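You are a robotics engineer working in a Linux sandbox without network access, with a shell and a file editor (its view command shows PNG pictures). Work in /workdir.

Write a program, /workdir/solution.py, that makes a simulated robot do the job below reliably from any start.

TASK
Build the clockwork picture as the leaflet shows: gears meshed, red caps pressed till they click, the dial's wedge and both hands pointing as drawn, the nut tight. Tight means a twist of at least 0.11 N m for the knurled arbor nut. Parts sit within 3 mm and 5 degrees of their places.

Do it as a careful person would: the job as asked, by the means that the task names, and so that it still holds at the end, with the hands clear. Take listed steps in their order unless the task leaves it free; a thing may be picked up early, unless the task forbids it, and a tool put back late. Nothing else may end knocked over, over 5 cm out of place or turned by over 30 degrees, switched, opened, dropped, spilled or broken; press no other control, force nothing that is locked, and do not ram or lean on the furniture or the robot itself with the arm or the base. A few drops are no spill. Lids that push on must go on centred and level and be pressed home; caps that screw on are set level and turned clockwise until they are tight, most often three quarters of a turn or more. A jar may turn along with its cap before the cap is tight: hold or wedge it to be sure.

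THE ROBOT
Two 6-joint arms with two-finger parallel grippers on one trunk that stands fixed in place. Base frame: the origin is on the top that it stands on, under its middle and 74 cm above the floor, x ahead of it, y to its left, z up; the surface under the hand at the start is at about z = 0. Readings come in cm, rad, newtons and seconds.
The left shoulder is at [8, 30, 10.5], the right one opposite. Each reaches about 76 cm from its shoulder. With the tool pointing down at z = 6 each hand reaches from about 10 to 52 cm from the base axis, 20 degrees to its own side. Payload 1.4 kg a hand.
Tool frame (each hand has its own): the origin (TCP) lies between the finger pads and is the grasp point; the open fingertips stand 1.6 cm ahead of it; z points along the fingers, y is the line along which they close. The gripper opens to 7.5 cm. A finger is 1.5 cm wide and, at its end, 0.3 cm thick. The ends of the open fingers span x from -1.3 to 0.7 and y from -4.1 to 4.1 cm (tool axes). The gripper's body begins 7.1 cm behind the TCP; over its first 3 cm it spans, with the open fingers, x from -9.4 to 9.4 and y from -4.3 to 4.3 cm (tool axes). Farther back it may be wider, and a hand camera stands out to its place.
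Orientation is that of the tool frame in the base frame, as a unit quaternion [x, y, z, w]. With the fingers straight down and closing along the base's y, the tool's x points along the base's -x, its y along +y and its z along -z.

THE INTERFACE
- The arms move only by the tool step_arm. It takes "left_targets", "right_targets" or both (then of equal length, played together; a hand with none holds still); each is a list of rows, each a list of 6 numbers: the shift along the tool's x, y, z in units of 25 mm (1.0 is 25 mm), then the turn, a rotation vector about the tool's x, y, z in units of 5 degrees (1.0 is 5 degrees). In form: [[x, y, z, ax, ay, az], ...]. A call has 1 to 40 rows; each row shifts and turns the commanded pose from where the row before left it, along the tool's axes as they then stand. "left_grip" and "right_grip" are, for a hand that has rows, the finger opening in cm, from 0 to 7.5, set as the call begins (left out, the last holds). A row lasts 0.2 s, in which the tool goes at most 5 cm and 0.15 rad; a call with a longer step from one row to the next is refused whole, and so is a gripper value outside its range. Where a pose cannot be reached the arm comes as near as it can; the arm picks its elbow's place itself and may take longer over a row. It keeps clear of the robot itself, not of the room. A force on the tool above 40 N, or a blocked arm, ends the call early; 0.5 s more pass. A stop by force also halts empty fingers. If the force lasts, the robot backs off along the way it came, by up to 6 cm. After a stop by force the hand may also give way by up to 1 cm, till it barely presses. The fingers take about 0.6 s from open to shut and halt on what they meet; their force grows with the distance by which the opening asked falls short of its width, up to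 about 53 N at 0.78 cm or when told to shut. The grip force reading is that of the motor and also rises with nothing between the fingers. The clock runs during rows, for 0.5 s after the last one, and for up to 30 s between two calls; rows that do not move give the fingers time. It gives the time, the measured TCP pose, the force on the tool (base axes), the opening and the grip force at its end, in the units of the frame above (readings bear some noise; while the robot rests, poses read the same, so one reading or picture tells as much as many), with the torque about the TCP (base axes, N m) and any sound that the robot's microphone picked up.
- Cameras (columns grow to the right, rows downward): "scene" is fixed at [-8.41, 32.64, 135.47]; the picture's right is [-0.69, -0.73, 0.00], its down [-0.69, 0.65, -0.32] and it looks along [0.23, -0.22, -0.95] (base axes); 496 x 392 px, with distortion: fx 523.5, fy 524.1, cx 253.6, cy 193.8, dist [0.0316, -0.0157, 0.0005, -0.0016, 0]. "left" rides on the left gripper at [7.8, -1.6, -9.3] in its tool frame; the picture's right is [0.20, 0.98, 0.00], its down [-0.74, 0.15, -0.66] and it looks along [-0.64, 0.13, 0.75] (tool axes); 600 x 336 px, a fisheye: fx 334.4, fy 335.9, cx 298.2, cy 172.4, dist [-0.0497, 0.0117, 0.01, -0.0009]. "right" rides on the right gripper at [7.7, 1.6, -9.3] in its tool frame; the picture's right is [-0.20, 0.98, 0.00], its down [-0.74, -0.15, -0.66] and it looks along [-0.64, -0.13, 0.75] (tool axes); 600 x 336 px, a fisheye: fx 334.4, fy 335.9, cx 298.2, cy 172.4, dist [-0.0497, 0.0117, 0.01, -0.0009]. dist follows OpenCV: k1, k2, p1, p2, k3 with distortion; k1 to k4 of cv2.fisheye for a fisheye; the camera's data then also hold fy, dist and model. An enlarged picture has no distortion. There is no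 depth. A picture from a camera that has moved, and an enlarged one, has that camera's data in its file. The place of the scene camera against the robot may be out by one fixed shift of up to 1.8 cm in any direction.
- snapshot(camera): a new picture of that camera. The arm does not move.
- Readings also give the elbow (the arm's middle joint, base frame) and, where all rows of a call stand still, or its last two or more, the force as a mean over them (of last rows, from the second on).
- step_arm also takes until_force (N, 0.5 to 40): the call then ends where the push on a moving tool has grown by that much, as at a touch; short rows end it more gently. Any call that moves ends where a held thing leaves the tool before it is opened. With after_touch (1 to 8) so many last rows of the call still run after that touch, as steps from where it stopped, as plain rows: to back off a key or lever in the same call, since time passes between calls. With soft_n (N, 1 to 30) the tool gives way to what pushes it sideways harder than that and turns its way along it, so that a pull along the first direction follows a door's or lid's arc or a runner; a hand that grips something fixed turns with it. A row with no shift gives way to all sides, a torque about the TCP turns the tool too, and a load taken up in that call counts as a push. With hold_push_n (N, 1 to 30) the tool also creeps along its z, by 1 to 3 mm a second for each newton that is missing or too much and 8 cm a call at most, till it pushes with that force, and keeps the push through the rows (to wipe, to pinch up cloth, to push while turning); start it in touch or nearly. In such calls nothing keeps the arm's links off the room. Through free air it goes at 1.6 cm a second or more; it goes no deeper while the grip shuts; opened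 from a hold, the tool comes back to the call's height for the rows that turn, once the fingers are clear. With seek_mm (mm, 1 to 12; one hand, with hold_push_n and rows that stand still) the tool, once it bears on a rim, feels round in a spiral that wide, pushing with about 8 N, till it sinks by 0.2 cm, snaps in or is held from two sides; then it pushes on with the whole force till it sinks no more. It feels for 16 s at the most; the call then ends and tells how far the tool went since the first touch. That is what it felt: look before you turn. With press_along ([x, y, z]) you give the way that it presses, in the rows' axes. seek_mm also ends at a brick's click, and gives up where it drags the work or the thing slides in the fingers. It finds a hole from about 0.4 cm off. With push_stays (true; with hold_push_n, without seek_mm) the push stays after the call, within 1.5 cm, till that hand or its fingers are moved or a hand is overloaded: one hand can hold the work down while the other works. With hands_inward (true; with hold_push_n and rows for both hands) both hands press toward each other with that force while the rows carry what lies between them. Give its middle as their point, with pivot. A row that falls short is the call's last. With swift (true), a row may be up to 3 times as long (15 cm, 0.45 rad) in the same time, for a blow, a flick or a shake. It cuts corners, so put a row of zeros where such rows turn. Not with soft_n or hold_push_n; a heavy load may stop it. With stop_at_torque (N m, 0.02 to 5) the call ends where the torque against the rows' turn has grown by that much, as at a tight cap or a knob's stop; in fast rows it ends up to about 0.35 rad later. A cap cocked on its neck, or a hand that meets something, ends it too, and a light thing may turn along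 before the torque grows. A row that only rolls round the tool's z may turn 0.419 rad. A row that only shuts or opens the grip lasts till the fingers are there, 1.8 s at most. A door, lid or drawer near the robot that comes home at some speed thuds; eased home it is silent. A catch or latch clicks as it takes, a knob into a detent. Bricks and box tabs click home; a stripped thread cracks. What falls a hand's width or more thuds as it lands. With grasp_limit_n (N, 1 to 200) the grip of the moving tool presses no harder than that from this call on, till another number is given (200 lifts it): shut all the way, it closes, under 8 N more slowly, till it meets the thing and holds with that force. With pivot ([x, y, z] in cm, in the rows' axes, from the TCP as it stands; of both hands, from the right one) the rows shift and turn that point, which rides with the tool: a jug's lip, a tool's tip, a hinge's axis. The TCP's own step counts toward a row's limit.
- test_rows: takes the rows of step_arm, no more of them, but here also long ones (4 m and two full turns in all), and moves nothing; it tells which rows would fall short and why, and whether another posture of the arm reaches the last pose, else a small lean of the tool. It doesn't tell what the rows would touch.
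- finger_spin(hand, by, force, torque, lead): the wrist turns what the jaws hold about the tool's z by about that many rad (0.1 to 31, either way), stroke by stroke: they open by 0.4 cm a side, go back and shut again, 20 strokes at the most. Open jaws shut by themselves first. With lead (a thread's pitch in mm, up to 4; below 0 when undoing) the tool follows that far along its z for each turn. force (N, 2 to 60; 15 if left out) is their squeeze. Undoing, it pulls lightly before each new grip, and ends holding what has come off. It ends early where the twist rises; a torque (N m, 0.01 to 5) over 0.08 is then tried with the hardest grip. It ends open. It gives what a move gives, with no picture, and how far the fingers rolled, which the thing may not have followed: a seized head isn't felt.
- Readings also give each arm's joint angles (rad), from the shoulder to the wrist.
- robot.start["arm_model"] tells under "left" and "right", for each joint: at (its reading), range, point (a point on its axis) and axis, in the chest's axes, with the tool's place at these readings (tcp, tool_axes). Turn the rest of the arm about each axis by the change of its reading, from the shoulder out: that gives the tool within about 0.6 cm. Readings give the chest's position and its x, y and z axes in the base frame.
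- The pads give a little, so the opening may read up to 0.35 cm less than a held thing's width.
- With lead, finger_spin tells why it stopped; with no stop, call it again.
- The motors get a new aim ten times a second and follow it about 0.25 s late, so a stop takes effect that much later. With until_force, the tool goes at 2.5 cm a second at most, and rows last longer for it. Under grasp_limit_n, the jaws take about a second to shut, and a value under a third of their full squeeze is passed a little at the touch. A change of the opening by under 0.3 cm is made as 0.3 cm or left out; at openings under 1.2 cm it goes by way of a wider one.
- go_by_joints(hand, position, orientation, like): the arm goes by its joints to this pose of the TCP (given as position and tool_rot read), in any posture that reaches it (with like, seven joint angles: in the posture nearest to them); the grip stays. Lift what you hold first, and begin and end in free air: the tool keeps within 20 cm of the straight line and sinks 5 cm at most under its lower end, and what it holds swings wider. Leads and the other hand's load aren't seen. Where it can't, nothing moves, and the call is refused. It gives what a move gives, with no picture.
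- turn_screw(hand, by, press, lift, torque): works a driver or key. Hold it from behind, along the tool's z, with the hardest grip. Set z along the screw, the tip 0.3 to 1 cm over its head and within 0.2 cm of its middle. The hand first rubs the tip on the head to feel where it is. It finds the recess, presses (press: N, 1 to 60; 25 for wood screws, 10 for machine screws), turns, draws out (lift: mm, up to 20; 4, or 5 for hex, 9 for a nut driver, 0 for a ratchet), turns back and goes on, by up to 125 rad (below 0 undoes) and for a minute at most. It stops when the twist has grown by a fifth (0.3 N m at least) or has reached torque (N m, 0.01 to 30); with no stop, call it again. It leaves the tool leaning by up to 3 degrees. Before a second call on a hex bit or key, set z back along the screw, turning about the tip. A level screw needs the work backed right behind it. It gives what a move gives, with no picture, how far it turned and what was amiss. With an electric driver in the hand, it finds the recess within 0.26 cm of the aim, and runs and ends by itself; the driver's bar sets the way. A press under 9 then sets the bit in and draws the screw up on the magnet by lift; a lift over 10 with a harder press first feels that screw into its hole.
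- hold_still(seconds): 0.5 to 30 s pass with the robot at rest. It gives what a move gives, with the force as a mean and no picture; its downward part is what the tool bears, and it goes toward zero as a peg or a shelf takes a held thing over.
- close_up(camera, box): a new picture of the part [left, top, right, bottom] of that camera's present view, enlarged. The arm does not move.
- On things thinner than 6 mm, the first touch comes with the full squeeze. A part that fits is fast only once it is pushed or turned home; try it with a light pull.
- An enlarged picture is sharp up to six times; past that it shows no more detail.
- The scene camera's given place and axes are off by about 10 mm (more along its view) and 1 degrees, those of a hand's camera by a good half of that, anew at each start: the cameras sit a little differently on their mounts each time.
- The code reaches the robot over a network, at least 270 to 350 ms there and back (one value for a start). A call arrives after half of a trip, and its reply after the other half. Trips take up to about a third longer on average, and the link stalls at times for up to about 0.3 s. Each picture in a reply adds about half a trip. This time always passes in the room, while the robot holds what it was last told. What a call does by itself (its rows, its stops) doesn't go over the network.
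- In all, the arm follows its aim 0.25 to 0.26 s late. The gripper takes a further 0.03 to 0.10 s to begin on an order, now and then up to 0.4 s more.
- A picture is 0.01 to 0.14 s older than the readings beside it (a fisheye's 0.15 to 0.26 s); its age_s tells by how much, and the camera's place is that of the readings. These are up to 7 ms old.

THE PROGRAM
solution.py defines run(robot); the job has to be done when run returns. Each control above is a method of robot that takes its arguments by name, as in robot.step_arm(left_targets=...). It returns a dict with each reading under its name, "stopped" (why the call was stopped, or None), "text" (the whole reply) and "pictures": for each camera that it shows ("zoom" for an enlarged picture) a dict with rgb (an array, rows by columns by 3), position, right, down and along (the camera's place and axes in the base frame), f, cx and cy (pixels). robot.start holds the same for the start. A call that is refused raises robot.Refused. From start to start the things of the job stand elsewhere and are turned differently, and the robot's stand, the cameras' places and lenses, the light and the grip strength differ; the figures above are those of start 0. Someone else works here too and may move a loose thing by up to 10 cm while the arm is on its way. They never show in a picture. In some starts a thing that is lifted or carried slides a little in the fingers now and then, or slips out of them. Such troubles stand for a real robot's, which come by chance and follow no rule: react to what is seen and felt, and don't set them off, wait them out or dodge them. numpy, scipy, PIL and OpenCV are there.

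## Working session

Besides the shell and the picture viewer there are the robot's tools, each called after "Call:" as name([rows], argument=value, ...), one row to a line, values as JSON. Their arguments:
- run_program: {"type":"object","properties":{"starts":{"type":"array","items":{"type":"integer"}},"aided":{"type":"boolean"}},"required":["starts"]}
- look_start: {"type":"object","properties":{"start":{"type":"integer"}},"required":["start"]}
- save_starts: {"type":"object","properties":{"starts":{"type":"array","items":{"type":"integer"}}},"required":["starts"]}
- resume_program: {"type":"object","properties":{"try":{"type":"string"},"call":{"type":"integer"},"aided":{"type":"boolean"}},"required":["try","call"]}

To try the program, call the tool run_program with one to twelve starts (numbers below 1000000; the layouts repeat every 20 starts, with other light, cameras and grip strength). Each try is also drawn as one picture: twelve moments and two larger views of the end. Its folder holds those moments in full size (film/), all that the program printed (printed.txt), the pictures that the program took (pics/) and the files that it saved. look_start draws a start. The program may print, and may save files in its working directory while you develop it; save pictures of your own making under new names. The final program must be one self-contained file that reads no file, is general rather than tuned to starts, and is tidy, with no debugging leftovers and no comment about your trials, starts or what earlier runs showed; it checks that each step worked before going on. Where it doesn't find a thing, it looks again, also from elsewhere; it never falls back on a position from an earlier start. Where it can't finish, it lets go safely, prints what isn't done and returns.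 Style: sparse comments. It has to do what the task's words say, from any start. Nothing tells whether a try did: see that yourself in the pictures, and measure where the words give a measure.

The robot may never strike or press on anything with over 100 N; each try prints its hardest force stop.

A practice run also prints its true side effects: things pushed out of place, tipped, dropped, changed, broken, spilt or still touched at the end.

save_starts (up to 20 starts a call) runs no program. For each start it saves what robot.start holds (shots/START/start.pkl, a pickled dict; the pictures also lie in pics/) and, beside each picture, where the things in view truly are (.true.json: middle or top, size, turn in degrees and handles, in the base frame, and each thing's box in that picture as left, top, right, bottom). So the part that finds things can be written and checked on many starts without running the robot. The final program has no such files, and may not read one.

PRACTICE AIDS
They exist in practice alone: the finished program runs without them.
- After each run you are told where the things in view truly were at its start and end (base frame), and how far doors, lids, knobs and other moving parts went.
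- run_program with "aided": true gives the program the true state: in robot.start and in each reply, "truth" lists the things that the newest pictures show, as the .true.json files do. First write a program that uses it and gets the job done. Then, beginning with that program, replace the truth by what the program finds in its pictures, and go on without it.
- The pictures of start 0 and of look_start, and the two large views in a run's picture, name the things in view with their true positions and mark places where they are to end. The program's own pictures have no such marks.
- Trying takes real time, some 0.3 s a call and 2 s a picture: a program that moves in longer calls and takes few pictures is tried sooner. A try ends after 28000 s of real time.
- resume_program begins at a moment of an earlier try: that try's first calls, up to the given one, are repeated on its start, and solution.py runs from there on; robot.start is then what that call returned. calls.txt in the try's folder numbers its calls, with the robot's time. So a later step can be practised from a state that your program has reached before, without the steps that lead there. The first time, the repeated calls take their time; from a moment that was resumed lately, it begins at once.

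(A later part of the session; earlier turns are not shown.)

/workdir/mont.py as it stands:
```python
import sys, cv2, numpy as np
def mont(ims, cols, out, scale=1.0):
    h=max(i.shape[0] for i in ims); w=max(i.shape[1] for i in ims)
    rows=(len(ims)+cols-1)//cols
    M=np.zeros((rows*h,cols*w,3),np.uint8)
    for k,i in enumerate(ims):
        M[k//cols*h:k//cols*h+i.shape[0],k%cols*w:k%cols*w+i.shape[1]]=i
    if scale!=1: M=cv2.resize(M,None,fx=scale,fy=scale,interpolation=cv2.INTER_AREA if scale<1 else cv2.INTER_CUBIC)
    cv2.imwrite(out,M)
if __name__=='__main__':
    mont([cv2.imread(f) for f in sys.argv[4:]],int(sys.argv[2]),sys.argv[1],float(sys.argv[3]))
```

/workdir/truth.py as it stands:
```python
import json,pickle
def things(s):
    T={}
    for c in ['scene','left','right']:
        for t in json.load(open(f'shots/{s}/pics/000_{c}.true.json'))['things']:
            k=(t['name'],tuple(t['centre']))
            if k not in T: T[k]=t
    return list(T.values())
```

Call:
run_program(starts=[8], aided=true)

```text
start 8: the program ran to its end; ended at 4 s after 8 calls; force stops 0; side effects: none; picture: runs/003_start8/film.png
truly, at the start (base frame, cm): painted slate with axles middle [34.5, 5.0, 2.6], turned -90.0 degrees; brass gear wheel middle [43.2, 42.0, 1.4], turned 177.0 degrees; silver gear wheel middle [26.3, 35.5, 1.4], turned -19.0 degrees; copper gear wheel middle [42.7, 24.8, 1.4], turned 148.0 degrees; black gear wheel middle [23.8, 29.0, 1.1], turned -124.0 degrees; blue gear wheel middle [24.1, 43.0, 1.2], turned 121.0 degrees; clock dial middle [42.7, -24.4, 1.1], turned -58.0 degrees; black hour hand middle [27.9, -16.5, 1.1], turned 4.0 degrees; blue minute hand middle [35.5, -30.2, 1.1], turned -166.0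 degrees; red axle cap middle [45.3, -11.0, 0.7], turned 158.0 degrees; red axle cap middle [36.6, -36.8, 1.3], turned 4.0 degrees; red axle cap middle [30.0, -31.6, 1.3], turned 82.0 degrees; red axle cap middle [31.7, -21.2, 1.3], turned -152.0 degrees; red axle cap middle [35.2, -16.1, 1.3], turned -68.0 degrees; knurled arbor nut middle [28.0, -38.3, 1.2], turned -117.0 degrees; gear wheel board middle [34.5, 34.5, 0.3], turned -90.0 degrees
truly, at the end (base frame, cm): painted slate with axles middle [34.5, 5.0, 2.6], turned -90.0 degrees; brass gear wheel middle [43.2, 42.0, 1.4], turned 177.0 degrees; silver gear wheel middle [26.3, 35.5, 1.4], turned -19.0 degrees; copper gear wheel middle [42.7, 24.8, 1.4], turned 148.0 degrees; black gear wheel middle [23.8, 29.0, 1.1], turned -124.0 degrees; blue gear wheel middle [24.1, 43.0, 1.2], turned 121.0 degrees; clock dial middle [42.7, -24.4, 1.1], turned -58.0 degrees; black hour hand middle [27.9, -16.5, 1.1], turned 4.0 degrees; blue minute hand middle [35.5, -30.2, 1.1], turned -166.0 degrees; red axle cap middle [45.3, -11.0, 0.7], turned 158.0 degrees; red axle cap middle [36.6, -36.8, 1.3], turned 4.0 degrees; red axle cap middle [30.0, -31.6, 1.3], turned 82.0 degrees; red axle cap middle [31.7, -21.2, 1.3], turned -152.0 degrees; red axle cap middle [35.2, -16.1, 1.3], turned -68.0 degrees; knurled arbor nut middle [28.0, -38.3, 1.2], turned -117.0 degrees; gear wheel board middle [34.5, 34.5, 0.3], turned -90.0 degrees
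dict_keys(['scene'])
{'position': array([  8.09,  -3.07, 103.97]), 'right': array([ 0.1936, -0.9811,  0.    ]), 'down': array([-0.9421, -0.1859, -0.2792]), 'along': array([ 0.2739,  0.054 , -0.9602]), 'f': 1040.7, 'cx': 284.4, 'cy': 393.8, 'age_s': 0.089, 'rgb': (388, 496, 3)}
1.99 times; it has an f, cx and cy of its own
{'position': array([  8.09,  -3.07, 103.97]), 'right': array([ 0.1936, -0.9811,  0.    ]), 'down': array([-0.9421, -0.1859, -0.2792]), 'along': array([ 0.2739,  0.054 , -0.9602]), 'f': 2005.8, 'cx': 547.2, 'cy': 759.2, 'age_s': 0.101, 'rgb': (388, 496, 3)}
3.83 times; it has an f, cx and cy of its own
{'position': array([  8.09,  -3.07, 103.97]), 'right': array([ 0.1936, -0.9811,  0.    ]), 'down': array([-0.9421, -0.1859, -0.2792]), 'along': array([ 0.2739,  0.054 , -0.9602]), 'f': 1999.5, 'cx': 89.9, 'cy': 756.8, 'age_s': 0.09, 'rgb': (388, 496, 3)}
3.82 times; it has an f, cx and cy of its own
{'position': array([  8.09,  -3.07, 103.97]), 'right': array([ 0.1936, -0.9811,  0.    ]), 'down': array([-0.9421, -0.1859, -0.2792]), 'along': array([ 0.2739,  0.054 , -0.9602]), 'f': 2004.5, 'cx': 547.8, 'cy': 513.7, 'age_s': 0.116, 'rgb': (388, 496, 3)}
3.83 times; it has an f, cx and cy of its own
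{'position': array([  8.09,  -3.07, 103.97]), 'right': array([ 0.1936, -0.9811,  0.    ]), 'down': array([-0.9421, -0.1859, -0.2792]), 'along': array([ 0.2739,  0.054 , -0.9602]), 'f': 1998.2, 'cx': 89.8, 'cy': 513.0, 'age_s': 0.092, 'rgb': (388, 496, 3)}
3.82 times; it has an f, cx and cy of its own
{'position': array([  8.09,  -3.07, 103.97]), 'right': array([ 0.1936, -0.9811,  0.    ]), 'down': array([-0.9421, -0.1859, -0.2792]), 'along': array([ 0.2739,  0.054 , -0.9602]), 'f': 1623.8, 'cx': 258.9, 'cy': 159.2, 'age_s': 0.111, 'rgb': (388, 496, 3)}
3.10 times; it has an f, cx and cy of its own
{'position': array([  8.09,  -3.07, 103.97]), 'right': array([ 0.1936, -0.9811,  0.    ]), 'down': array([-0.9421, -0.1859, -0.2792]), 'along': array([ 0.2739,  0.054 , -0.9602]), 'f': 1272.4, 'cx': -120.0, 'cy': 106.3, 'age_s': 0.11, 'rgb': (388, 496, 3)}
2.43 times; it has an f, cx and cy of its own
```

```bash
cd /workdir; ls -R runs/003_start8; cat runs/003_start8/calls.txt; python3 mont.py v/a.png 3 1.3 runs/003_start8/pics/*zoom*.png
python3 - <<'E'
from truth import *
sh={'painted slate with axles':'SL','brass gear wheel':'brs','silver gear wheel':'slv','copper gear wheel':'cop','black gear wheel':'blk','blue gear wheel':'blu','clock dial':'dial','black hour hand':'hr','blue minute hand':'min','red axle cap':'cap','knurled arbor nut':'nut','gear wheel board':'GB','clock parts board':'CB','clockwork leaflet':'LF'}
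for s in range(7,20):
    print(s,' '.join(f"{sh.get(t['name'],t['name'])}({t['centre'][0]:.0f},{t['centre'][1]:.0f}"+(f",t{t['tilt']}" if t.get('tilt') else '')+(f",y{t['yaw']:.0f}" if sh.get(t['name']) in('SL','LF') else '')+')' for t in things(s) if 'tilt' in t), [t for t in things(s) if 'tilt' not in t])
E
```

```text
runs/003_start8:
calls.txt
film
film.png
pics
printed.txt
solution.py

runs/003_start8/film:
00_0s.png
01_0s.png
02_0s.png
03_0s.png
04_0s.png
05_0s.png
06_0s.png
07_0s.png
08_0s.png
09_4s.png
10_4s.png
11_4s.png

runs/003_start8/pics:
000_left.json
000_left.png
000_right.json
000_right.png
000_scene.json
000_scene.png
001_scene.json
001_scene.png
002_zoom.json
002_zoom.png
003_zoom.json
003_zoom.png
004_zoom.json
004_zoom.png
005_zoom.json
005_zoom.png
006_zoom.json
006_zoom.png
007_zoom.json
007_zoom.png
008_zoom.json
008_zoom.png
1 0.2 s snapshot
2 0.7 s close_up
3 1.2 s close_up
4 1.7 s close_up
5 2.3 s close_up
6 2.9 s close_up
7 3.4 s close_up
8 4.0 s close_up
7 SL(35,16,y-90) brs(41,52) slv(22,46) cop(44,36) blk(28,57) blu(29,48) dial(24,-26,t9) hr(24,-10,t32) min(46,-13) cap(36,-28,t25) cap(40,-17) cap(43,-27) cap(24,-17) cap(36,-20) nut(26,-6) [{'name': 'napkin', 'centre': [30.0, -40.3, 2.0], 'corners': [[23.6, -32.7, 0.1], [29.0, -50.7, 0.1], [36.4, -46.3, 0.1], [38.1, -34.4, 0.1]], 'top_z': 6.4, 'own_corners': [[29.1, -31.5, 0.1], [27.7, -38.5, 0.6], [29.0, -50.7, 0.1], [38.1, -34.4, 0.1]], 'lies_open': 0.24, 'box': [292, 62, 342, 113]}]
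8 SL(34,5,y-90) brs(43,42) slv(26,36) cop(43,25) blk(24,29,t13) blu(24,43,t11) dial(43,-24) hr(28,-16) min(36,-30) cap(45,-11) cap(37,-37) cap(30,-32) cap(32,-21) cap(35,-16) nut(28,-38) GB(34,34) []
9 SL(32,6,y-175) brs(41,41) slv(29,34) cop(36,26) blk(29,46) blu(13,41) dial(30,-17) hr(36,-28) min(43,-27) cap(39,-23) cap(37,-11) cap(36,-38) cap(45,-13,t33) cap(41,-15) nut(31,-31) GB(34,34) []
10 SL(31,13,y6) brs(39,47) slv(30,39) cop(39,30) blk(41,40) blu(13,44) dial(36,-11) hr(28,-16) min(26,-7,t20) cap(30,-28) cap(47,-19,t148) cap(24,-16) cap(26,-12) cap(26,-28) nut(32,-32,t37) GB(35,40) []
11 SL(34,5,y-90) brs(43,44) slv(32,38) cop(28,26) blk(28,48,t13) blu(17,40) dial(34,-17) hr(33,-26) min(24,-17,t26) cap(27,-11) cap(27,-27) cap(26,-30) cap(38,-31) cap(26,-37) nut(33,-32) CB(35,-27) []
12 SL(34,6,y-93) brs(44,45) slv(30,34) cop(43,34) blk(32,47) blu(17,41) dial(45,-19,t8) hr(38,-13) min(46,-36) cap(26,-38) cap(34,-19) cap(26,-24) cap(26,-30) cap(29,-11) nut(32,-25) GB(36,35) []
13 SL(32,2,y-17) brs(40,46) slv(31,43) cop(26,33) blk(39,34) blu(22,41) dial(28,-23) hr(33,-35) min(37,-17) cap(24,-32) cap(34,-24) cap(45,-23) cap(40,-35) cap(25,-36) nut(30,-15) GB(34,34) []
14 SL(35,16,y-92) brs(39,55) slv(13,44) cop(39,37) blk(42,44) blu(29,48) dial(38,-6) hr(33,-13) min(41,-18) cap(28,-24) cap(27,-19) cap(28,0,t180) cap(45,-7) cap(43,-13) nut(45,-24,t26) [{'name': 'napkin', 'centre': [30.0, -40.3, 2.0], 'corners': [[23.6, -32.7, 0.1], [29.0, -50.7, 0.1], [36.4, -46.3, 0.1], [38.1, -34.4, 0.1]], 'top_z': 6.4, 'own_corners': [[29.1, -31.5, 0.1], [27.7, -38.5, 0.6], [29.0, -50.7, 0.1], [38.1, -34.4, 0.1]], 'lies_open': 0.24, 'box': [345, 76, 391, 132]}]
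15 SL(35,7,y-89) brs(43,46) slv(25,34,t17) cop(44,33) blk(32,26) blu(16,42) dial(36,-13) hr(24,-29) min(28,-22) cap(33,-32) cap(44,-20) cap(29,-34) cap(26,-12) cap(32,-20) nut(33,-26) GB(34,34) []
16 SL(30,0,y-90) brs(36,30) slv(16,31) cop(38,19) blk(28,22) blu(24,37) dial(34,-25) hr(29,-40) min(21,-38) cap(29,-16) cap(36,-17,t28) cap(26,-23) cap(42,-38,t180) cap(24,-33) nut(28,-34) CB(30,-30) []
17 SL(31,10,y-87) brs(39,50) slv(8,48) cop(38,30) blk(21,29) blu(25,44) dial(34,-11) hr(20,-24) min(19,-10,t13) cap(26,-26) cap(31,-22) cap(21,-31) cap(37,-28) cap(39,-18,t31) nut(35,-33) GB(30,40) []
18 SL(31,10,y-92) brs(30,50) slv(24,39) cop(29,32) blk(40,44,t16) blu(17,45) dial(38,-9) hr(26,-6,t28) min(29,-11) cap(37,-29) cap(20,-25) cap(19,-21,t28) cap(19,-16,t31) cap(19,-33) nut(21,-6,t35) GB(30,40) []
19 SL(26,5,y3) brs(38,47) slv(25,40) cop(37,29) blk(28,34) blu(13,46) dial(38,-10) min(39,-29) cap(28,-19) cap(42,-24,t180) cap(34,-30) cap(29,-29) cap(20,-20) nut(25,-9) GB(30,40) CB(30,-20) []
```

View /workdir/v/a.png

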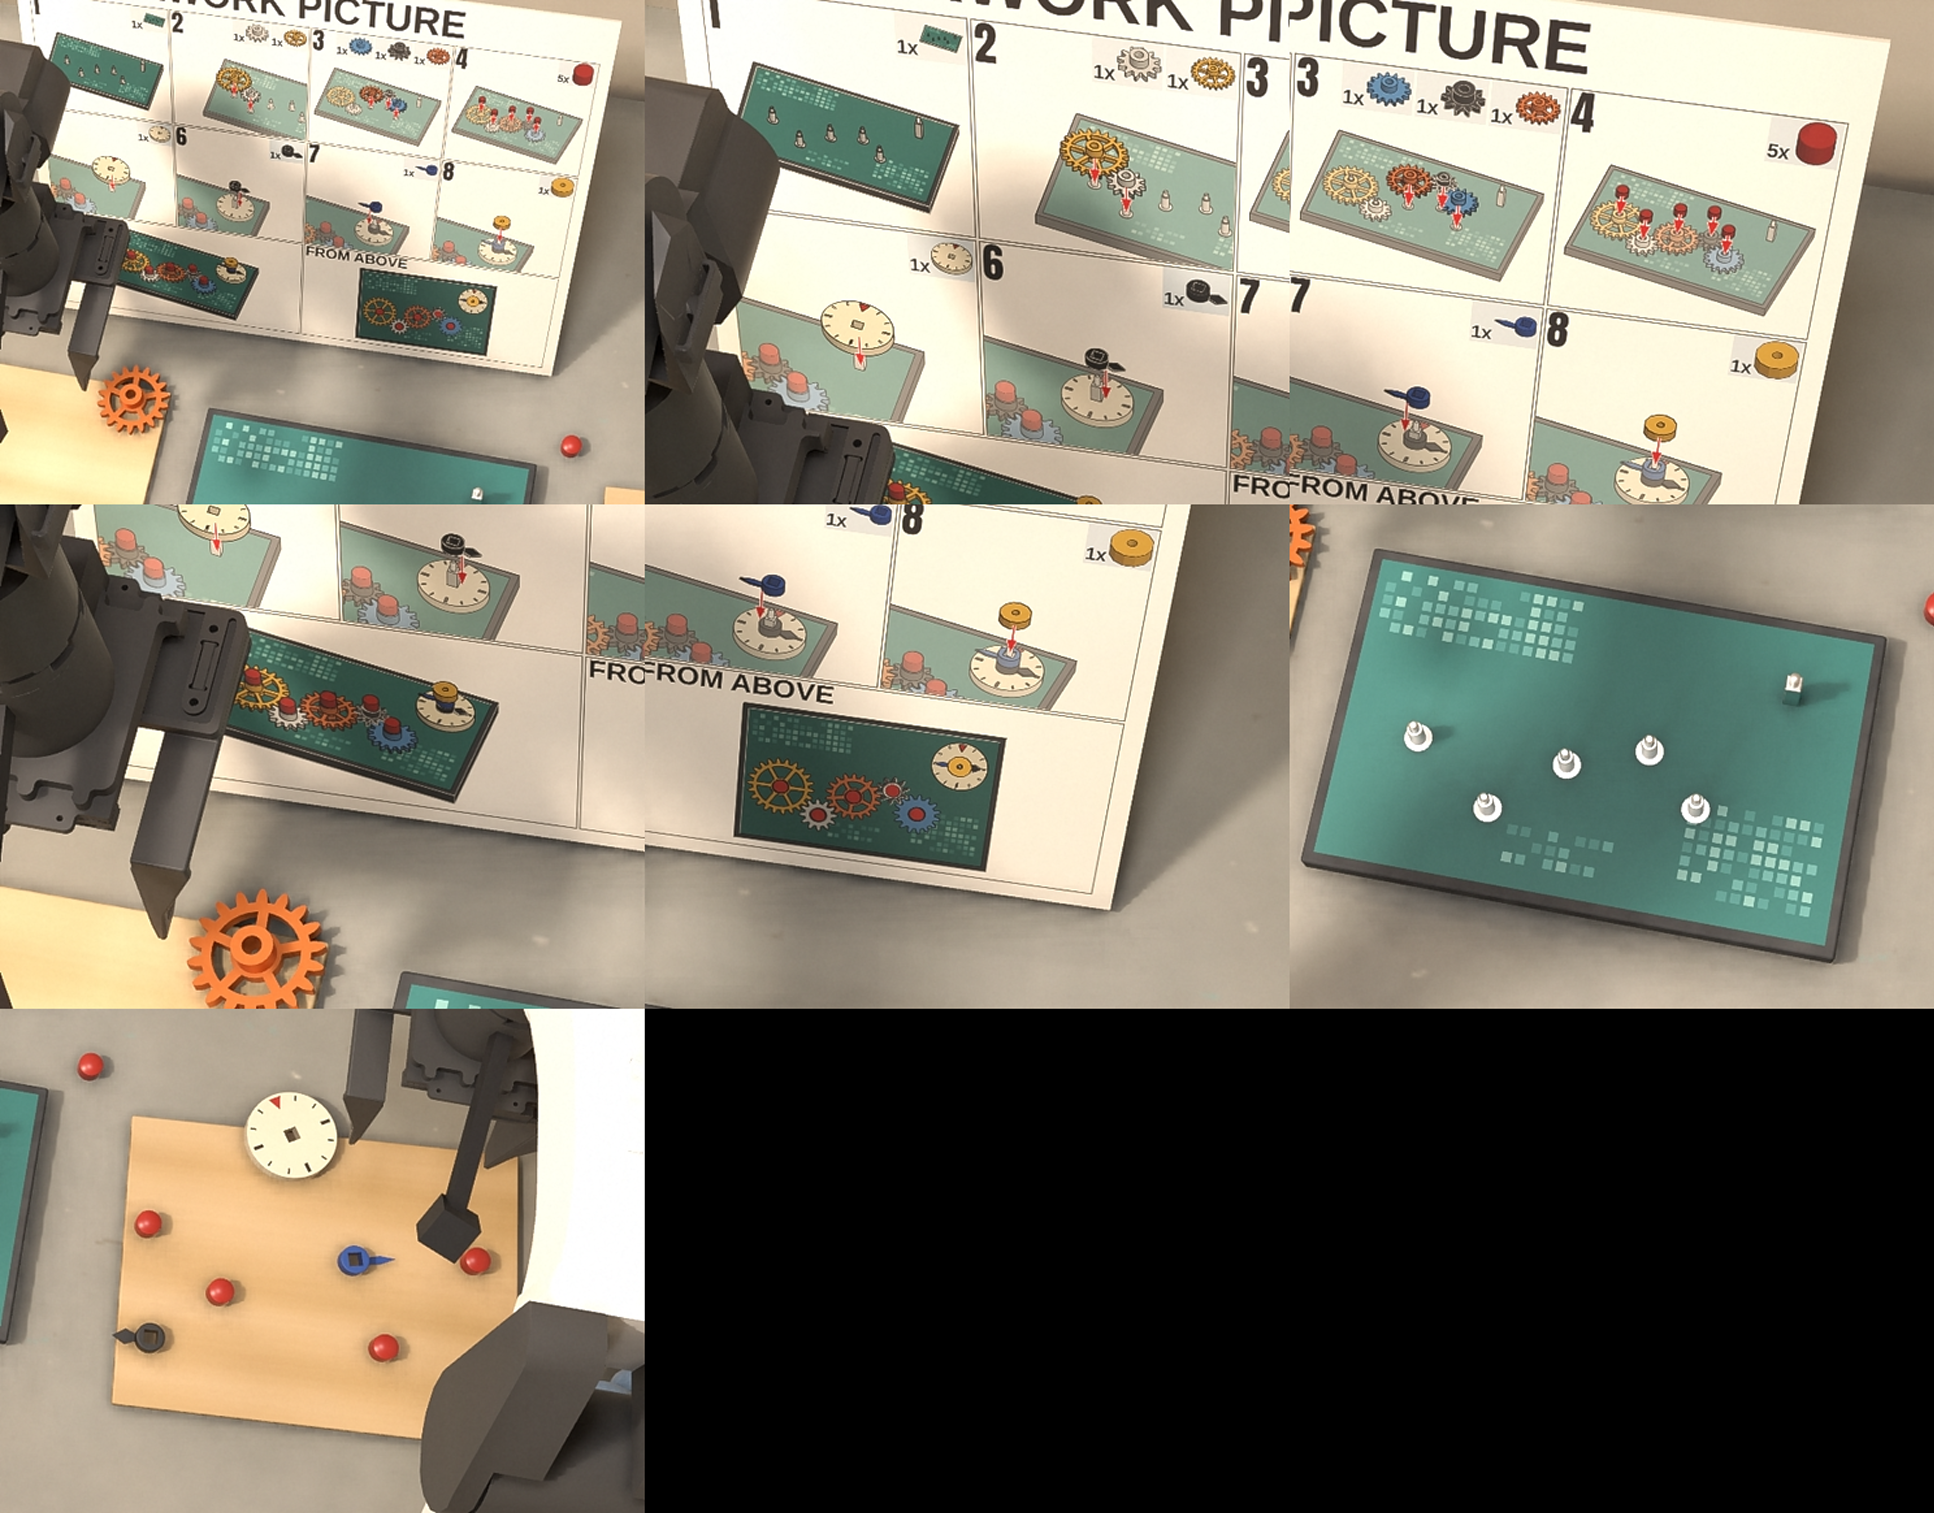

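View /workdir/runs/003_start8/film.png

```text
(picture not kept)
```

```bash
cd /workdir; cat > solution.py <<'E'
import numpy as np, cv2, os, sys, time
from scipy.spatial.transform import Rotation as Rot
def rows(p0,R0,p1,R1,step=3.0,rot=0.12,n=None):
    rv=Rot.from_matrix(R0.T@R1).as_rotvec()
    n=n or max(1,int(np.ceil(max(np.linalg.norm(p1-p0)/step,np.linalg.norm(rv)/rot))))
    out=[];R=R0
    for i in range(n):
        out.append(list(R.T@(p1-p0)/n/2.5)+list(rv/n/np.radians(5)))
        R=R@Rot.from_rotvec(rv/n).as_matrix()
    return [[float(v) for v in r] for r in out]
def pose(r,h): return np.array(r[h+'_position']),Rot.from_quat(r[h+'_tool_rot']).as_matrix()
D=np.diag([-1.,1,-1])
def run(robot):
    print(os.getcwd(),os.listdir('.'),os.path.exists('/workdir/truth.py'),os.cpu_count(),sys.version)
    r=robot.start
    print([k for k in r], dir(robot))
    def show(tag,r,h='left'):
        p,R=pose(r,h)
        print(tag,r['time'],p,np.degrees(Rot.from_matrix(R@D.T).as_rotvec()).round(2),r[h+'_contact_force'],r['stopped'],list(r['pictures']),round(time.time()-t0,1))
    t0=time.time()
    show('start',r)
    r=robot.step_arm(left_targets=[[0]*6]); show('zero',r); print(r['text']); print([k for k in r])
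    r=robot.step_arm(left_targets=[[0]*6]); show('zero',r)
    p,R=pose(r,'left')
    r=robot.step_arm(left_targets=rows(p,R,np.array([36,10,10.]),D)); show('move 36,10,10',r)
    r=robot.step_arm(left_targets=[[0]*6]); show('zero',r)
    for k in range(6):
        r=robot.step_arm(left_targets=[[0,0.04,0,0,0,0]]); show('+1mm y',r)
    for k in range(6):
        r=robot.step_arm(left_targets=[[0,-0.04,0,0,0,0]]); show('-1mm y',r)
    for k in range(6):
        r=robot.step_arm(left_targets=[[-0.04,0,0,0,0,0]]); show('+1mm x',r)
    for k in range(6):
        r=robot.step_arm(left_targets=[[0.04,0,0,0,0,0]]); show('-1mm x',r)
    r=robot.snapshot(camera='left'); show('snap',r)
    r=robot.close_up(camera='left',box=[200,60,400,172]);print({a:(b if a!='rgb' else b.shape) for a,b in r['pictures']['zoom'].items()}); print([k for k in r],r['text'])
    r=robot.close_up(camera='left',box=[0,0,300,168]);print({a:(b if a!='rgb' else b.shape) for a,b in r['pictures']['zoom'].items()})
    r=robot.close_up(camera='left',box=[0,0,600,336]);print({a:(b if a!='rgb' else b.shape) for a,b in r['pictures']['zoom'].items()})
    r=robot.close_up(camera='left',box=[250,60,350,116]);print({a:(b if a!='rgb' else b.shape) for a,b in r['pictures']['zoom'].items()})
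    print(time.time()-t0)
    print(robot.test_rows(left_targets=[[0,-10,0,0,0,0]]))
E
```

```text
(no output)
```

Call:
run_program(starts=[8])

```text
start 8: the program crashed; ended at 32 s after 29 calls; force stops 0; side effects: none; picture: runs/004_start8/film.png
truly, at the start (base frame, cm): painted slate with axles middle [34.5, 5.0, 2.6], turned -90.0 degrees; brass gear wheel middle [43.2, 42.0, 1.4], turned 177.0 degrees; silver gear wheel middle [26.3, 35.5, 1.4], turned -19.0 degrees; copper gear wheel middle [42.7, 24.8, 1.4], turned 148.0 degrees; black gear wheel middle [23.8, 29.0, 1.1], turned -124.0 degrees; blue gear wheel middle [24.1, 43.0, 1.2], turned 121.0 degrees; clock dial middle [42.7, -24.4, 1.1], turned -58.0 degrees; black hour hand middle [27.9, -16.5, 1.1], turned 4.0 degrees; blue minute hand middle [35.5, -30.2, 1.1], turned -166.0 degrees; red axle cap middle [45.3, -11.0, 0.7], turned 158.0 degrees; red axle cap middle [36.6, -36.8, 1.3], turned 4.0 degrees; red axle cap middle [30.0, -31.6, 1.3], turned 82.0 degrees; red axle cap middle [31.7, -21.2, 1.3], turned -152.0 degrees; red axle cap middle [35.2, -16.1, 1.3], turned -68.0 degrees; knurled arbor nut middle [28.0, -38.3, 1.2], turned -117.0 degrees; gear wheel board middle [34.5, 34.5, 0.3], turned -90.0 degrees
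truly, at the end (base frame, cm): painted slate with axles middle [34.5, 5.0, 2.6], turned -90.0 degrees; brass gear wheel middle [43.2, 42.0, 1.4], turned 177.0 degrees; silver gear wheel middle [26.3, 35.5, 1.4], turned -19.0 degrees; copper gear wheel middle [42.7, 24.8, 1.4], turned 148.0 degrees; black gear wheel middle [23.8, 29.0, 1.1], turned -124.0 degrees; blue gear wheel middle [24.1, 43.0, 1.2], turned 121.0 degrees; clock dial middle [42.7, -24.4, 1.1], turned -58.0 degrees; black hour hand middle [27.9, -16.5, 1.1], turned 4.0 degrees; blue minute hand middle [35.5, -30.2, 1.1], turned -166.0 degrees; red axle cap middle [45.3, -11.0, 0.7], turned 158.0 degrees; red axle cap middle [36.6, -36.8, 1.3], turned 4.0 degrees; red axle cap middle [30.0, -31.6, 1.3], turned 82.0 degrees; red axle cap middle [31.7, -21.2, 1.3], turned -152.0 degrees; red axle cap middle [35.2, -16.1, 1.3], turned -68.0 degrees; knurled arbor nut middle [28.0, -38.3, 1.2], turned -117.0 degrees; clock parts board middle [33.9, -27.3, 0.3], turned -86.0 degrees
9.7
+1mm y 8.6 [35.85 10.15  9.96] [-0.23  0.46  0.11] [1.1, -1.8, 0.6] None [] 10.9
+1mm y 9.7 [35.85 10.26  9.91] [-0.23  0.46  0.23] [2.7, -2.5, 0.3] None [] 12.3
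+1mm y 10.7 [35.86 10.41  9.95] [-0.23  0.46  0.34] [1.6, -0.2, 0.4] None [] 13.5
+1mm y 11.8 [35.86 10.5   9.91] [-0.23  0.46  0.34] [0.9, -1.2, 0.2] None [] 15.6
-1mm y 12.9 [35.84 10.46  9.91] [-0.23  0.46  0.23] [0.8, -0.9, 0.0] None [] 17.5
-1mm y 13.9 [35.86 10.37  9.98] [-0.34  0.34  0.11] [1.8, -0.5, 0.4] None [] 18.9
-1mm y 15.0 [35.83 10.35  9.97] [-0.34  0.34  0.11] [0.6, -0.4, -0.7] None [] 20.3
-1mm y 16.1 [35.82 10.25  9.98] [-0.34  0.34  0.  ] [-1.3, 1.3, -0.3] None [] 21.6
-1mm y 17.1 [35.85 10.12 10.03] [-0.34  0.23 -0.11] [-1.1, 0.8, -0.6] None [] 23.5
-1mm y 18.2 [35.93  9.99 10.1 ] [-0.34  0.   -0.23] [-0.9, 1.7, -1.1] None [] 24.9
+1mm x 19.3 [36.05  9.99 10.1 ] [-0.46  0.   -0.11] [-1.6, 1.8, -0.9] None [] 26.1
+1mm x 20.4 [36.2   9.91 10.01] [-0.46  0.   -0.11] [-2.1, 1.0, -0.6] None [] 27.3
+1mm x 21.4 [36.3   9.89 10.09] [-0.46 -0.11 -0.11] [-2.6, 0.8, -0.3] None [] 28.5
+1mm x 22.5 [36.35  9.88 10.03] [-0.46 -0.11  0.  ] [-1.1, 0.8, -1.2] None [] 30.3
+1mm x 23.6 [36.49  9.85  9.98] [-0.46  0.    0.11] [-2.2, 1.3, -0.1] None [] 31.6
+1mm x 24.7 [36.57  9.85 10.  ] [-0.46  0.    0.11] [-1.9, 0.3, -0.3] None [] 32.8
-1mm x 25.8 [36.58  9.86 10.01] [-0.46 -0.11  0.11] [0.4, -0.6, 0.7] None [] 33.9
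-1mm x 26.9 [36.44  9.9   9.95] [-0.34  0.11  0.  ] [1.6, -0.8, 1.0] None [] 35.0
-1mm x 27.9 [36.26  9.97  9.88] [-0.23  0.46  0.  ] [1.8, -1.8, -0.1] None [] 36.7
-1mm x 29.0 [36.12  9.98  9.93] [-0.23  0.46  0.  ] [2.1, -0.6, 1.0] None [] 38.0
-1mm x 30.1 [36.06  9.95  9.97] [-0.23  0.46 -0.11] [1.1, -1.5, 0.8] None [] 39.2
-1mm x 31.2 [35.91 10.02  9.94] [-0.23  0.46 -0.11] [1.8, -2.1, 0.6] None [] 40.3
Traceback (most recent call last):
  File "solution.py", line 35, in run
    r=robot.snapshot(camera='left'); show('snap',r)
                                     ~~~~^^^^^^^^^^
  File "solution.py", line 18, in show
    p,R=pose(r,h)
        ~~~~^^^^^
  File "solution.py", line 11, in pose
    def pose(r,h): return np.array(r[h+'_position']),Rot.from_quat(r[h+'_tool_rot']).as_matrix()
                                   ~^^^^^^^^^^^^^^^
KeyError: 'left_position'
```

```bash
cd /workdir; head -40 runs/004_start8/printed.txt; ls runs/004_start8 runs/004_start8/pics
```

```text
/workdir/runs/004_start8 ['.link', 'solution.py', 'printed.txt', 'pics'] True 2 3.13.15 (main, Aug  5 2026, 12:25:43) [GCC 15.3.0]
['stopped', 'text', 'time', 'left_position', 'left_tool_rot', 'left_contact_force', 'left_torque', 'left_opening', 'left_finger_force', 'left_joint angles', 'left_elbow', 'right_position', 'right_tool_rot', 'right_contact_force', 'right_torque', 'right_opening', 'right_finger_force', 'right_joint angles', 'right_elbow', 'chest position', 'chest axes', 'pictures', 'arm_model'] ['Refused', '__class__', '__delattr__', '__dict__', '__dir__', '__doc__', '__eq__', '__firstlineno__', '__format__', '__ge__', '__getattr__', '__getattribute__', '__getstate__', '__gt__', '__hash__', '__init__', '__init_subclass__', '__le__', '__lt__', '__module__', '__ne__', '__new__', '__reduce__',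 '__reduce_ex__', '__repr__', '__setattr__', '__sizeof__', '__static_attributes__', '__str__', '__subclasshook__', '__weakref__', '_answer', '_n', 'start']
start 0.0 [39.94 29.72 12.41] [-0.34 -0.46  0.23] [-0.3, -0.5, 0.3] None ['scene', 'right', 'left'] 0.0
zero 0.9 [39.94 29.71 12.41] [-0.34 -0.46  0.23] [0.1, 0.4, 0.5] None [] 1.0
time: 0.9
left_position: [39.94, 29.71, 12.41]
left_tool_rot: [-0.002, 1.0, -0.003, 0.004]
left_contact_force: [0.1, 0.4, 0.5]
left_mean force: [0.11, -0.15, -0.15]
left_torque: [-0.01, -0.02, -0.02]
left_opening: 7.49
left_finger_force: 0.1
left_joint angles: [0.005, 0.429, 0.0, 1.302, 1.401, 1.566, 0.009]
left_elbow: [19.01, 29.91, 34.49]
right_position: [39.89, -29.7, 13.12]
right_tool_rot: [0.002, 1.0, 0.003, 0.003]
right_contact_force: [0.3, 0.9, -0.3]
right_mean force: [-0.25, -0.22, 0.44]
right_torque: [0.01, 0.01, -0.01]
right_opening: 7.49
right_finger_force: 0.1
right_joint angles: [0.005, 0.431, 0.0, 1.272, 1.431, 1.566, 0.009]
right_elbow: [19.0, -29.9, 34.5]
left joints allow a turn about the tool's z of: [2.094, -2.094]
chest position: [-0.01, -0.02, 10.51]
chest axes: [[1.0, 0.0, 0.0], [0.0, 1.0, 0.0], [0.0, 0.0, 1.0]]
['stopped', 'text', 'time', 'left_position', 'left_tool_rot', 'left_contact_force', 'left_mean force', 'left_torque', 'left_opening', 'left_finger_force', 'left_joint angles', 'left_elbow', 'right_position', 'right_tool_rot', 'right_contact_force', 'right_mean force', 'right_torque', 'right_opening', 'right_finger_force', 'right_joint angles', 'right_elbow', "left joints allow a turn about the tool's z of", 'chest position', 'chest axes', 'pictures']
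zero 2.0 [39.94 29.71 12.41] [-0.34 -0.46  0.23] [-0.5, 0.8, -0.8] None [] 2.2
move 36,10,10 4.3 [35.77  9.95 10.09] [-0.34  0.34 -0.23] [-2.4, 1.5, -1.1] None [] 5.2
zero 5.4 [35.8   9.9  10.05] [-0.34  0.34 -0.23] [-0.9, 0.6, -0.6] None [] 6.4
+1mm y 6.5 [35.86  9.94 10.03] [-0.34  0.34 -0.23] [0.9, 0.3, 0.6] None [] 8.4
+1mm y 7.5 [35.82 10.09  9.95] [-0.23  0.46  0.  ] [1.3, -0.1, 0.1] None [] 9.7
+1mm y 8.6 [35.85 10.15  9.96] [-0.23  0.46  0.11] [1.1, -1.8, 0.6] None [] 10.9
+1mm y 9.7 [35.85 10.26  9.91] [-0.23  0.46  0.23] [2.7, -2.5, 0.3] None [] 12.3
+1mm y 10.7 [35.86 10.41  9.95] [-0.23  0.46  0.34] [1.6, -0.2, 0.4] None [] 13.5
+1mm y 11.8 [35.86 10.5   9.91] [-0.23  0.46  0.34] [0.9, -1.2, 0.2] None [] 15.6
-1mm y 12.9 [35.84 10.46  9.91] [-0.23  0.46  0.23] [0.8, -0.9, 0.0] None [] 17.5
-1mm y 13.9 [35.86 10.37  9.98] [-0.34  0.34  0.11] [1.8, -0.5, 0.4] None [] 18.9
-1mm y 15.0 [35.83 10.35  9.97] [-0.34  0.34  0.11] [0.6, -0.4, -0.7] None [] 20.3
-1mm y 16.1 [35.82 10.25  9.98] [-0.34  0.34  0.  ] [-1.3, 1.3, -0.3] None [] 21.6
runs/004_start8:
calls.txt
film
film.png
pics
printed.txt
solution.py

runs/004_start8/pics:
000_left.json
000_left.png
000_right.json
000_right.png
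000_scene.json
000_scene.png
034_left.json
034_left.png
```

```bash
cd /workdir; cat > dev0.py <<'E'
import numpy as np, cv2, os, sys, time, pickle
from scipy.spatial.transform import Rotation as Rot
def rows(p0,R0,p1,R1,step=3.0,rot=0.12,n=None):
    rv=Rot.from_matrix(R0.T@R1).as_rotvec()
    n=n or max(1,int(np.ceil(max(np.linalg.norm(p1-p0)/step,np.linalg.norm(rv)/rot))))
    out=[];R=R0
    for i in range(n):
        out.append(list(R.T@(p1-p0)/n/2.5)+list(rv/n/np.radians(5)))
        R=R@Rot.from_rotvec(rv/n).as_matrix()
    return [[float(v) for v in r] for r in out]
def pose(r,h): return np.array(r[h+'_position']),Rot.from_quat(r[h+'_tool_rot']).as_matrix()
D=np.diag([-1.,1,-1])
def Rz(a): return Rot.from_euler('z',a,degrees=True).as_matrix()
def Ry(a): return Rot.from_euler('y',a,degrees=True).as_matrix()
def Rx(a): return Rot.from_euler('x',a,degrees=True).as_matrix()
def proj(p,X):
    d=np.atleast_2d(X)-p['position']; x=d@p['right']; y=d@p['down']; z=d@p['along']
    if p.get('model')=='fisheye':
        r=np.hypot(x,y); t=np.arctan2(r,z); k=p['dist']; td=t*(1+k[0]*t**2+k[1]*t**4+k[2]*t**6+k[3]*t**8)
        return np.c_[p['f']*td*x/r+p['cx'],p['fy']*td*y/r+p['cy']]
    return np.c_[p['f']*x/z+p['cx'],p['f']*y/z+p['cy']]
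class Dev:
    def __init__(s,robot):
        s.robot=robot; s.r=robot.start; s.cmd={h:pose(s.r,h) for h in('left','right')}; s.log=[]; s.t0=time.time()
    def go(s,h,p,R,grip=None,**kw):
        p=np.array(p,float)
        a={h+'_targets':rows(*s.cmd[h],p,R,**{k:kw.pop(k) for k in('step','rot','n') if k in kw})+[[0]*6]}
        if grip is not None: a[h+'_grip']=grip
        s.r=s.robot.step_arm(**a,**kw); s.cmd[h]=(p,R)
        q,Q=pose(s.r,h)
        print(h,'go',p,'err',(q-p).round(2),np.degrees(Rot.from_matrix(Q@R.T).as_rotvec()).round(2),s.r[h+'_contact_force'],s.r['stopped'],s.r[h+'_opening'],s.r['time'],round(time.time()-s.t0,1))
        return s.r
    def snap(s,h,tag=''):
        r=s.robot.snapshot(camera=h); p=r['pictures'][h]; s.log.append((tag,h,None,{k:v for k,v in s.r.items() if k!='pictures'},p,r.get('truth'))); s.last=p; return p
    def zoom(s,h,box,tag=''):
        r=s.robot.close_up(camera=h,box=[float(b) for b in box]); p=r['pictures']['zoom']; s.log.append((tag,h,box,{k:v for k,v in s.r.items() if k!='pictures'},p,r.get('truth')))
        print('zoom',box,p['f'],p['cx'],p['cy'],p['rgb'].shape,p['along'],r['text'],round(time.time()-s.t0,1)); return p
    def zat(s,h,X,k,tag=''):
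        u=proj(s.last,np.array(X,float))[0]; w=300/k; hh=168/k
        u=np.clip(u,[w,hh],[600-w,336-hh])
        return s.zoom(h,[u[0]-w,u[1]-hh,u[0]+w,u[1]+hh],tag)
    def save(s): pickle.dump(s.log,open('log.pkl','wb'))
E
cat > solution.py <<'E'
import sys; sys.path.insert(0,'/workdir')
from dev0 import *
def run(robot):
    d=Dev(robot)
    d.go('left',[36,12,13],D)
    d.snap('left')
    d.zoom('left',[0,0,600,336])
    d.zoom('left',[150,0,450,168])
    d.zoom('left',[250,140,350,196])
    d.zoom('left',[0,0,100,56])
    d.go('left',[30,7,12],Ry(25)@D)
    d.snap('left')
    d.zoom('left',[0,0,600,336])
    d.go('left',[33.5,15,8],D,grip=2.0)
    d.snap('left')
    d.zoom('left',[0,0,600,336])
    d.zat('left',[33.5,15,3],2.5)
    d.zat('left',[33.5,15,3],6)
    d.go('left',[33.5,15,14],D,grip=7.5)
    d.go('left',[35,32,14],D)
    d.go('right',[39,-5,12],D)
    d.go('right',[39,-5,8],D)
    d.snap('right')
    d.zat('right',[39,-5,3],2.5)
    d.save()
E
```

```text
(no output)
```

Call:
run_program(starts=[8], aided=true)

```text
start 8: the program ran to its end; ended at 21 s after 20 calls; force stops 0; side effects: none; picture: runs/005_start8/film.png
truly, at the start (base frame, cm): painted slate with axles middle [34.5, 5.0, 2.6], turned -90.0 degrees; brass gear wheel middle [43.2, 42.0, 1.4], turned 177.0 degrees; silver gear wheel middle [26.3, 35.5, 1.4], turned -19.0 degrees; copper gear wheel middle [42.7, 24.8, 1.4], turned 148.0 degrees; black gear wheel middle [23.8, 29.0, 1.1], turned -124.0 degrees; blue gear wheel middle [24.1, 43.0, 1.2], turned 121.0 degrees; clock dial middle [42.7, -24.4, 1.1], turned -58.0 degrees; black hour hand middle [27.9, -16.5, 1.1], turned 4.0 degrees; blue minute hand middle [35.5, -30.2, 1.1], turned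 -166.0 degrees; red axle cap middle [45.3, -11.0, 0.7], turned 158.0 degrees; red axle cap middle [36.6, -36.8, 1.3], turned 4.0 degrees; red axle cap middle [30.0, -31.6, 1.3], turned 82.0 degrees; red axle cap middle [31.7, -21.2, 1.3], turned -152.0 degrees; red axle cap middle [35.2, -16.1, 1.3], turned -68.0 degrees; knurled arbor nut middle [28.0, -38.3, 1.2], turned -117.0 degrees; gear wheel board middle [34.5, 34.5, 0.3], turned -90.0 degrees
truly, at the end (base frame, cm): painted slate with axles middle [34.5, 5.0, 2.6], turned -90.0 degrees; brass gear wheel middle [43.2, 42.0, 1.4], turned 177.0 degrees; silver gear wheel middle [26.3, 35.5, 1.4], turned -19.0 degrees; copper gear wheel middle [42.7, 24.8, 1.4], turned 148.0 degrees; black gear wheel middle [23.8, 29.0, 1.1], turned -124.0 degrees; blue gear wheel middle [24.1, 43.0, 1.2], turned 121.0 degrees; clock dial middle [42.7, -24.4, 1.1], turned -58.0 degrees; black hour hand middle [27.9, -16.5, 1.1], turned 4.0 degrees; blue minute hand middle [35.5, -30.2, 1.1], turned -166.0 degrees; red axle cap middle [45.3, -11.0, 0.7], turned 158.0 degrees; red axle cap middle [36.6, -36.8, 1.3], turned 4.0 degrees; red axle cap middle [30.0, -31.6, 1.3], turned 82.0 degrees; red axle cap middle [31.7, -21.2, 1.3], turned -152.0 degrees; red axle cap middle [35.2, -16.1, 1.3], turned -68.0 degrees; knurled arbor nut middle [28.0, -38.3, 1.2], turned -117.0 degrees; gear wheel board middle [34.5, 34.5, 0.3], turned -90.0 degrees
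left go [36. 12. 13.] err [-0.03 -0.14  0.01] [-0.46 -0.11 -0.23] [-1.9, 0.5, -1.4] None 7.49 2.3 3.0
zoom [0, 0, 600, 336] 192.1 296.1 305.6 (600, 600, 3) [ 0.6439  0.1233 -0.7551] 0.57 times; it has an f, cx and cy of its own 7.0
zoom [150, 0, 450, 168] 546.1 295.6 475.4 (600, 600, 3) [ 0.644   0.1233 -0.755 ] 1.63 times; it has an f, cx and cy of its own 8.7
zoom [250, 140, 350, 196] 1983.7 288.8 326.4 (600, 600, 3) [ 0.644   0.1233 -0.755 ] 5.93 times; it has an f, cx and cy of its own 10.4
zoom [0, 0, 100, 56] 737.1 1136.6 783.9 (600, 600, 3) [ 0.6441  0.1234 -0.755 ] 2.20 times; it has an f, cx and cy of its own 11.9
left go [30.  7. 12.] err [4.54 3.81 0.62] [  0.09 -19.27  -0.14] [-2.2, 0.7, -1.1] None 7.49 6.3 13.5
zoom [0, 0, 600, 336] 192.1 296.1 305.6 (600, 600, 3) [ 0.5643  0.1334 -0.8148] 0.57 times; it has an f, cx and cy of its own 17.4
left go [33.5 15.   8. ] err [5.51 3.62 1.91] [  0.   -18.64   0.23] [1.5, -0.5, 0.5] None 2.05 9.3 20.4
zoom [0, 0, 600, 336] 192.1 296.1 305.6 (600, 600, 3) [ 0.8492  0.1369 -0.51  ] 0.57 times; it has an f, cx and cy of its own 24.4
zoom [np.float64(128.65289643709244), np.float64(0.0), np.float64(368.6528964370924), np.float64(134.4)] 683.1 435.9 559.8 (600, 600, 3) [ 0.8492  0.1369 -0.51  ] 2.04 times; it has an f, cx and cy of its own 26.4
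zoom [np.float64(198.65289643709244), np.float64(0.0), np.float64(298.6528964370924), np.float64(56.0)] 1728.4 596.8 1128.4 (600, 600, 3) [ 0.8492  0.1369 -0.51  ] 5.17 times; it has an f, cx and cy of its own 28.2
left go [33.5 15.  14. ] err [3.67 3.72 1.54] [ -0.23 -18.76  -0.12] [0.3, 0.4, -0.2] None 7.49 13.0 30.1
left go [35. 32. 14.] err [3.53 3.79 2.07] [  0.12 -19.11   0.46] [-1.0, -0.7, -0.9] None 7.49 15.3 33.6
right go [39. -5. 12.] err [-0.1  -2.69  0.11] [ 0.46 -0.11  0.46] [-2.8, -1.2, -1.3] None 7.49 18.0 37.0
right go [39. -5.  8.] err [-0.15 -2.74 -0.05] [0.11 0.57 0.34] [2.3, 2.3, 0.5] None 7.49 19.5 39.2
zoom [np.float64(233.89887179550908), np.float64(29.755943179978246), np.float64(473.8988717955091), np.float64(164.15594317997824)] 705.0 147.9 491.0 (600, 600, 3) [ 0.636  -0.1288 -0.7609] 2.11 times; it has an f, cx and cy of its own 42.9
```

```bash
cd /workdir; ls runs/005_start8/pics/*.png; python3 mont.py v/a.png 3 1 $(ls runs/005_start8/pics/*.png | tail -n +4 | head -9)
```

```text
runs/005_start8/pics/000_left.png
runs/005_start8/pics/000_right.png
runs/005_start8/pics/000_scene.png
runs/005_start8/pics/002_left.png
runs/005_start8/pics/003_zoom.png
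runs/005_start8/pics/004_zoom.png
runs/005_start8/pics/005_zoom.png
runs/005_start8/pics/006_zoom.png
runs/005_start8/pics/009_left.png
runs/005_start8/pics/010_zoom.png
runs/005_start8/pics/012_left.png
runs/005_start8/pics/013_zoom.png
runs/005_start8/pics/014_zoom.png
runs/005_start8/pics/015_zoom.png
runs/005_start8/pics/022_right.png
runs/005_start8/pics/023_zoom.png
```

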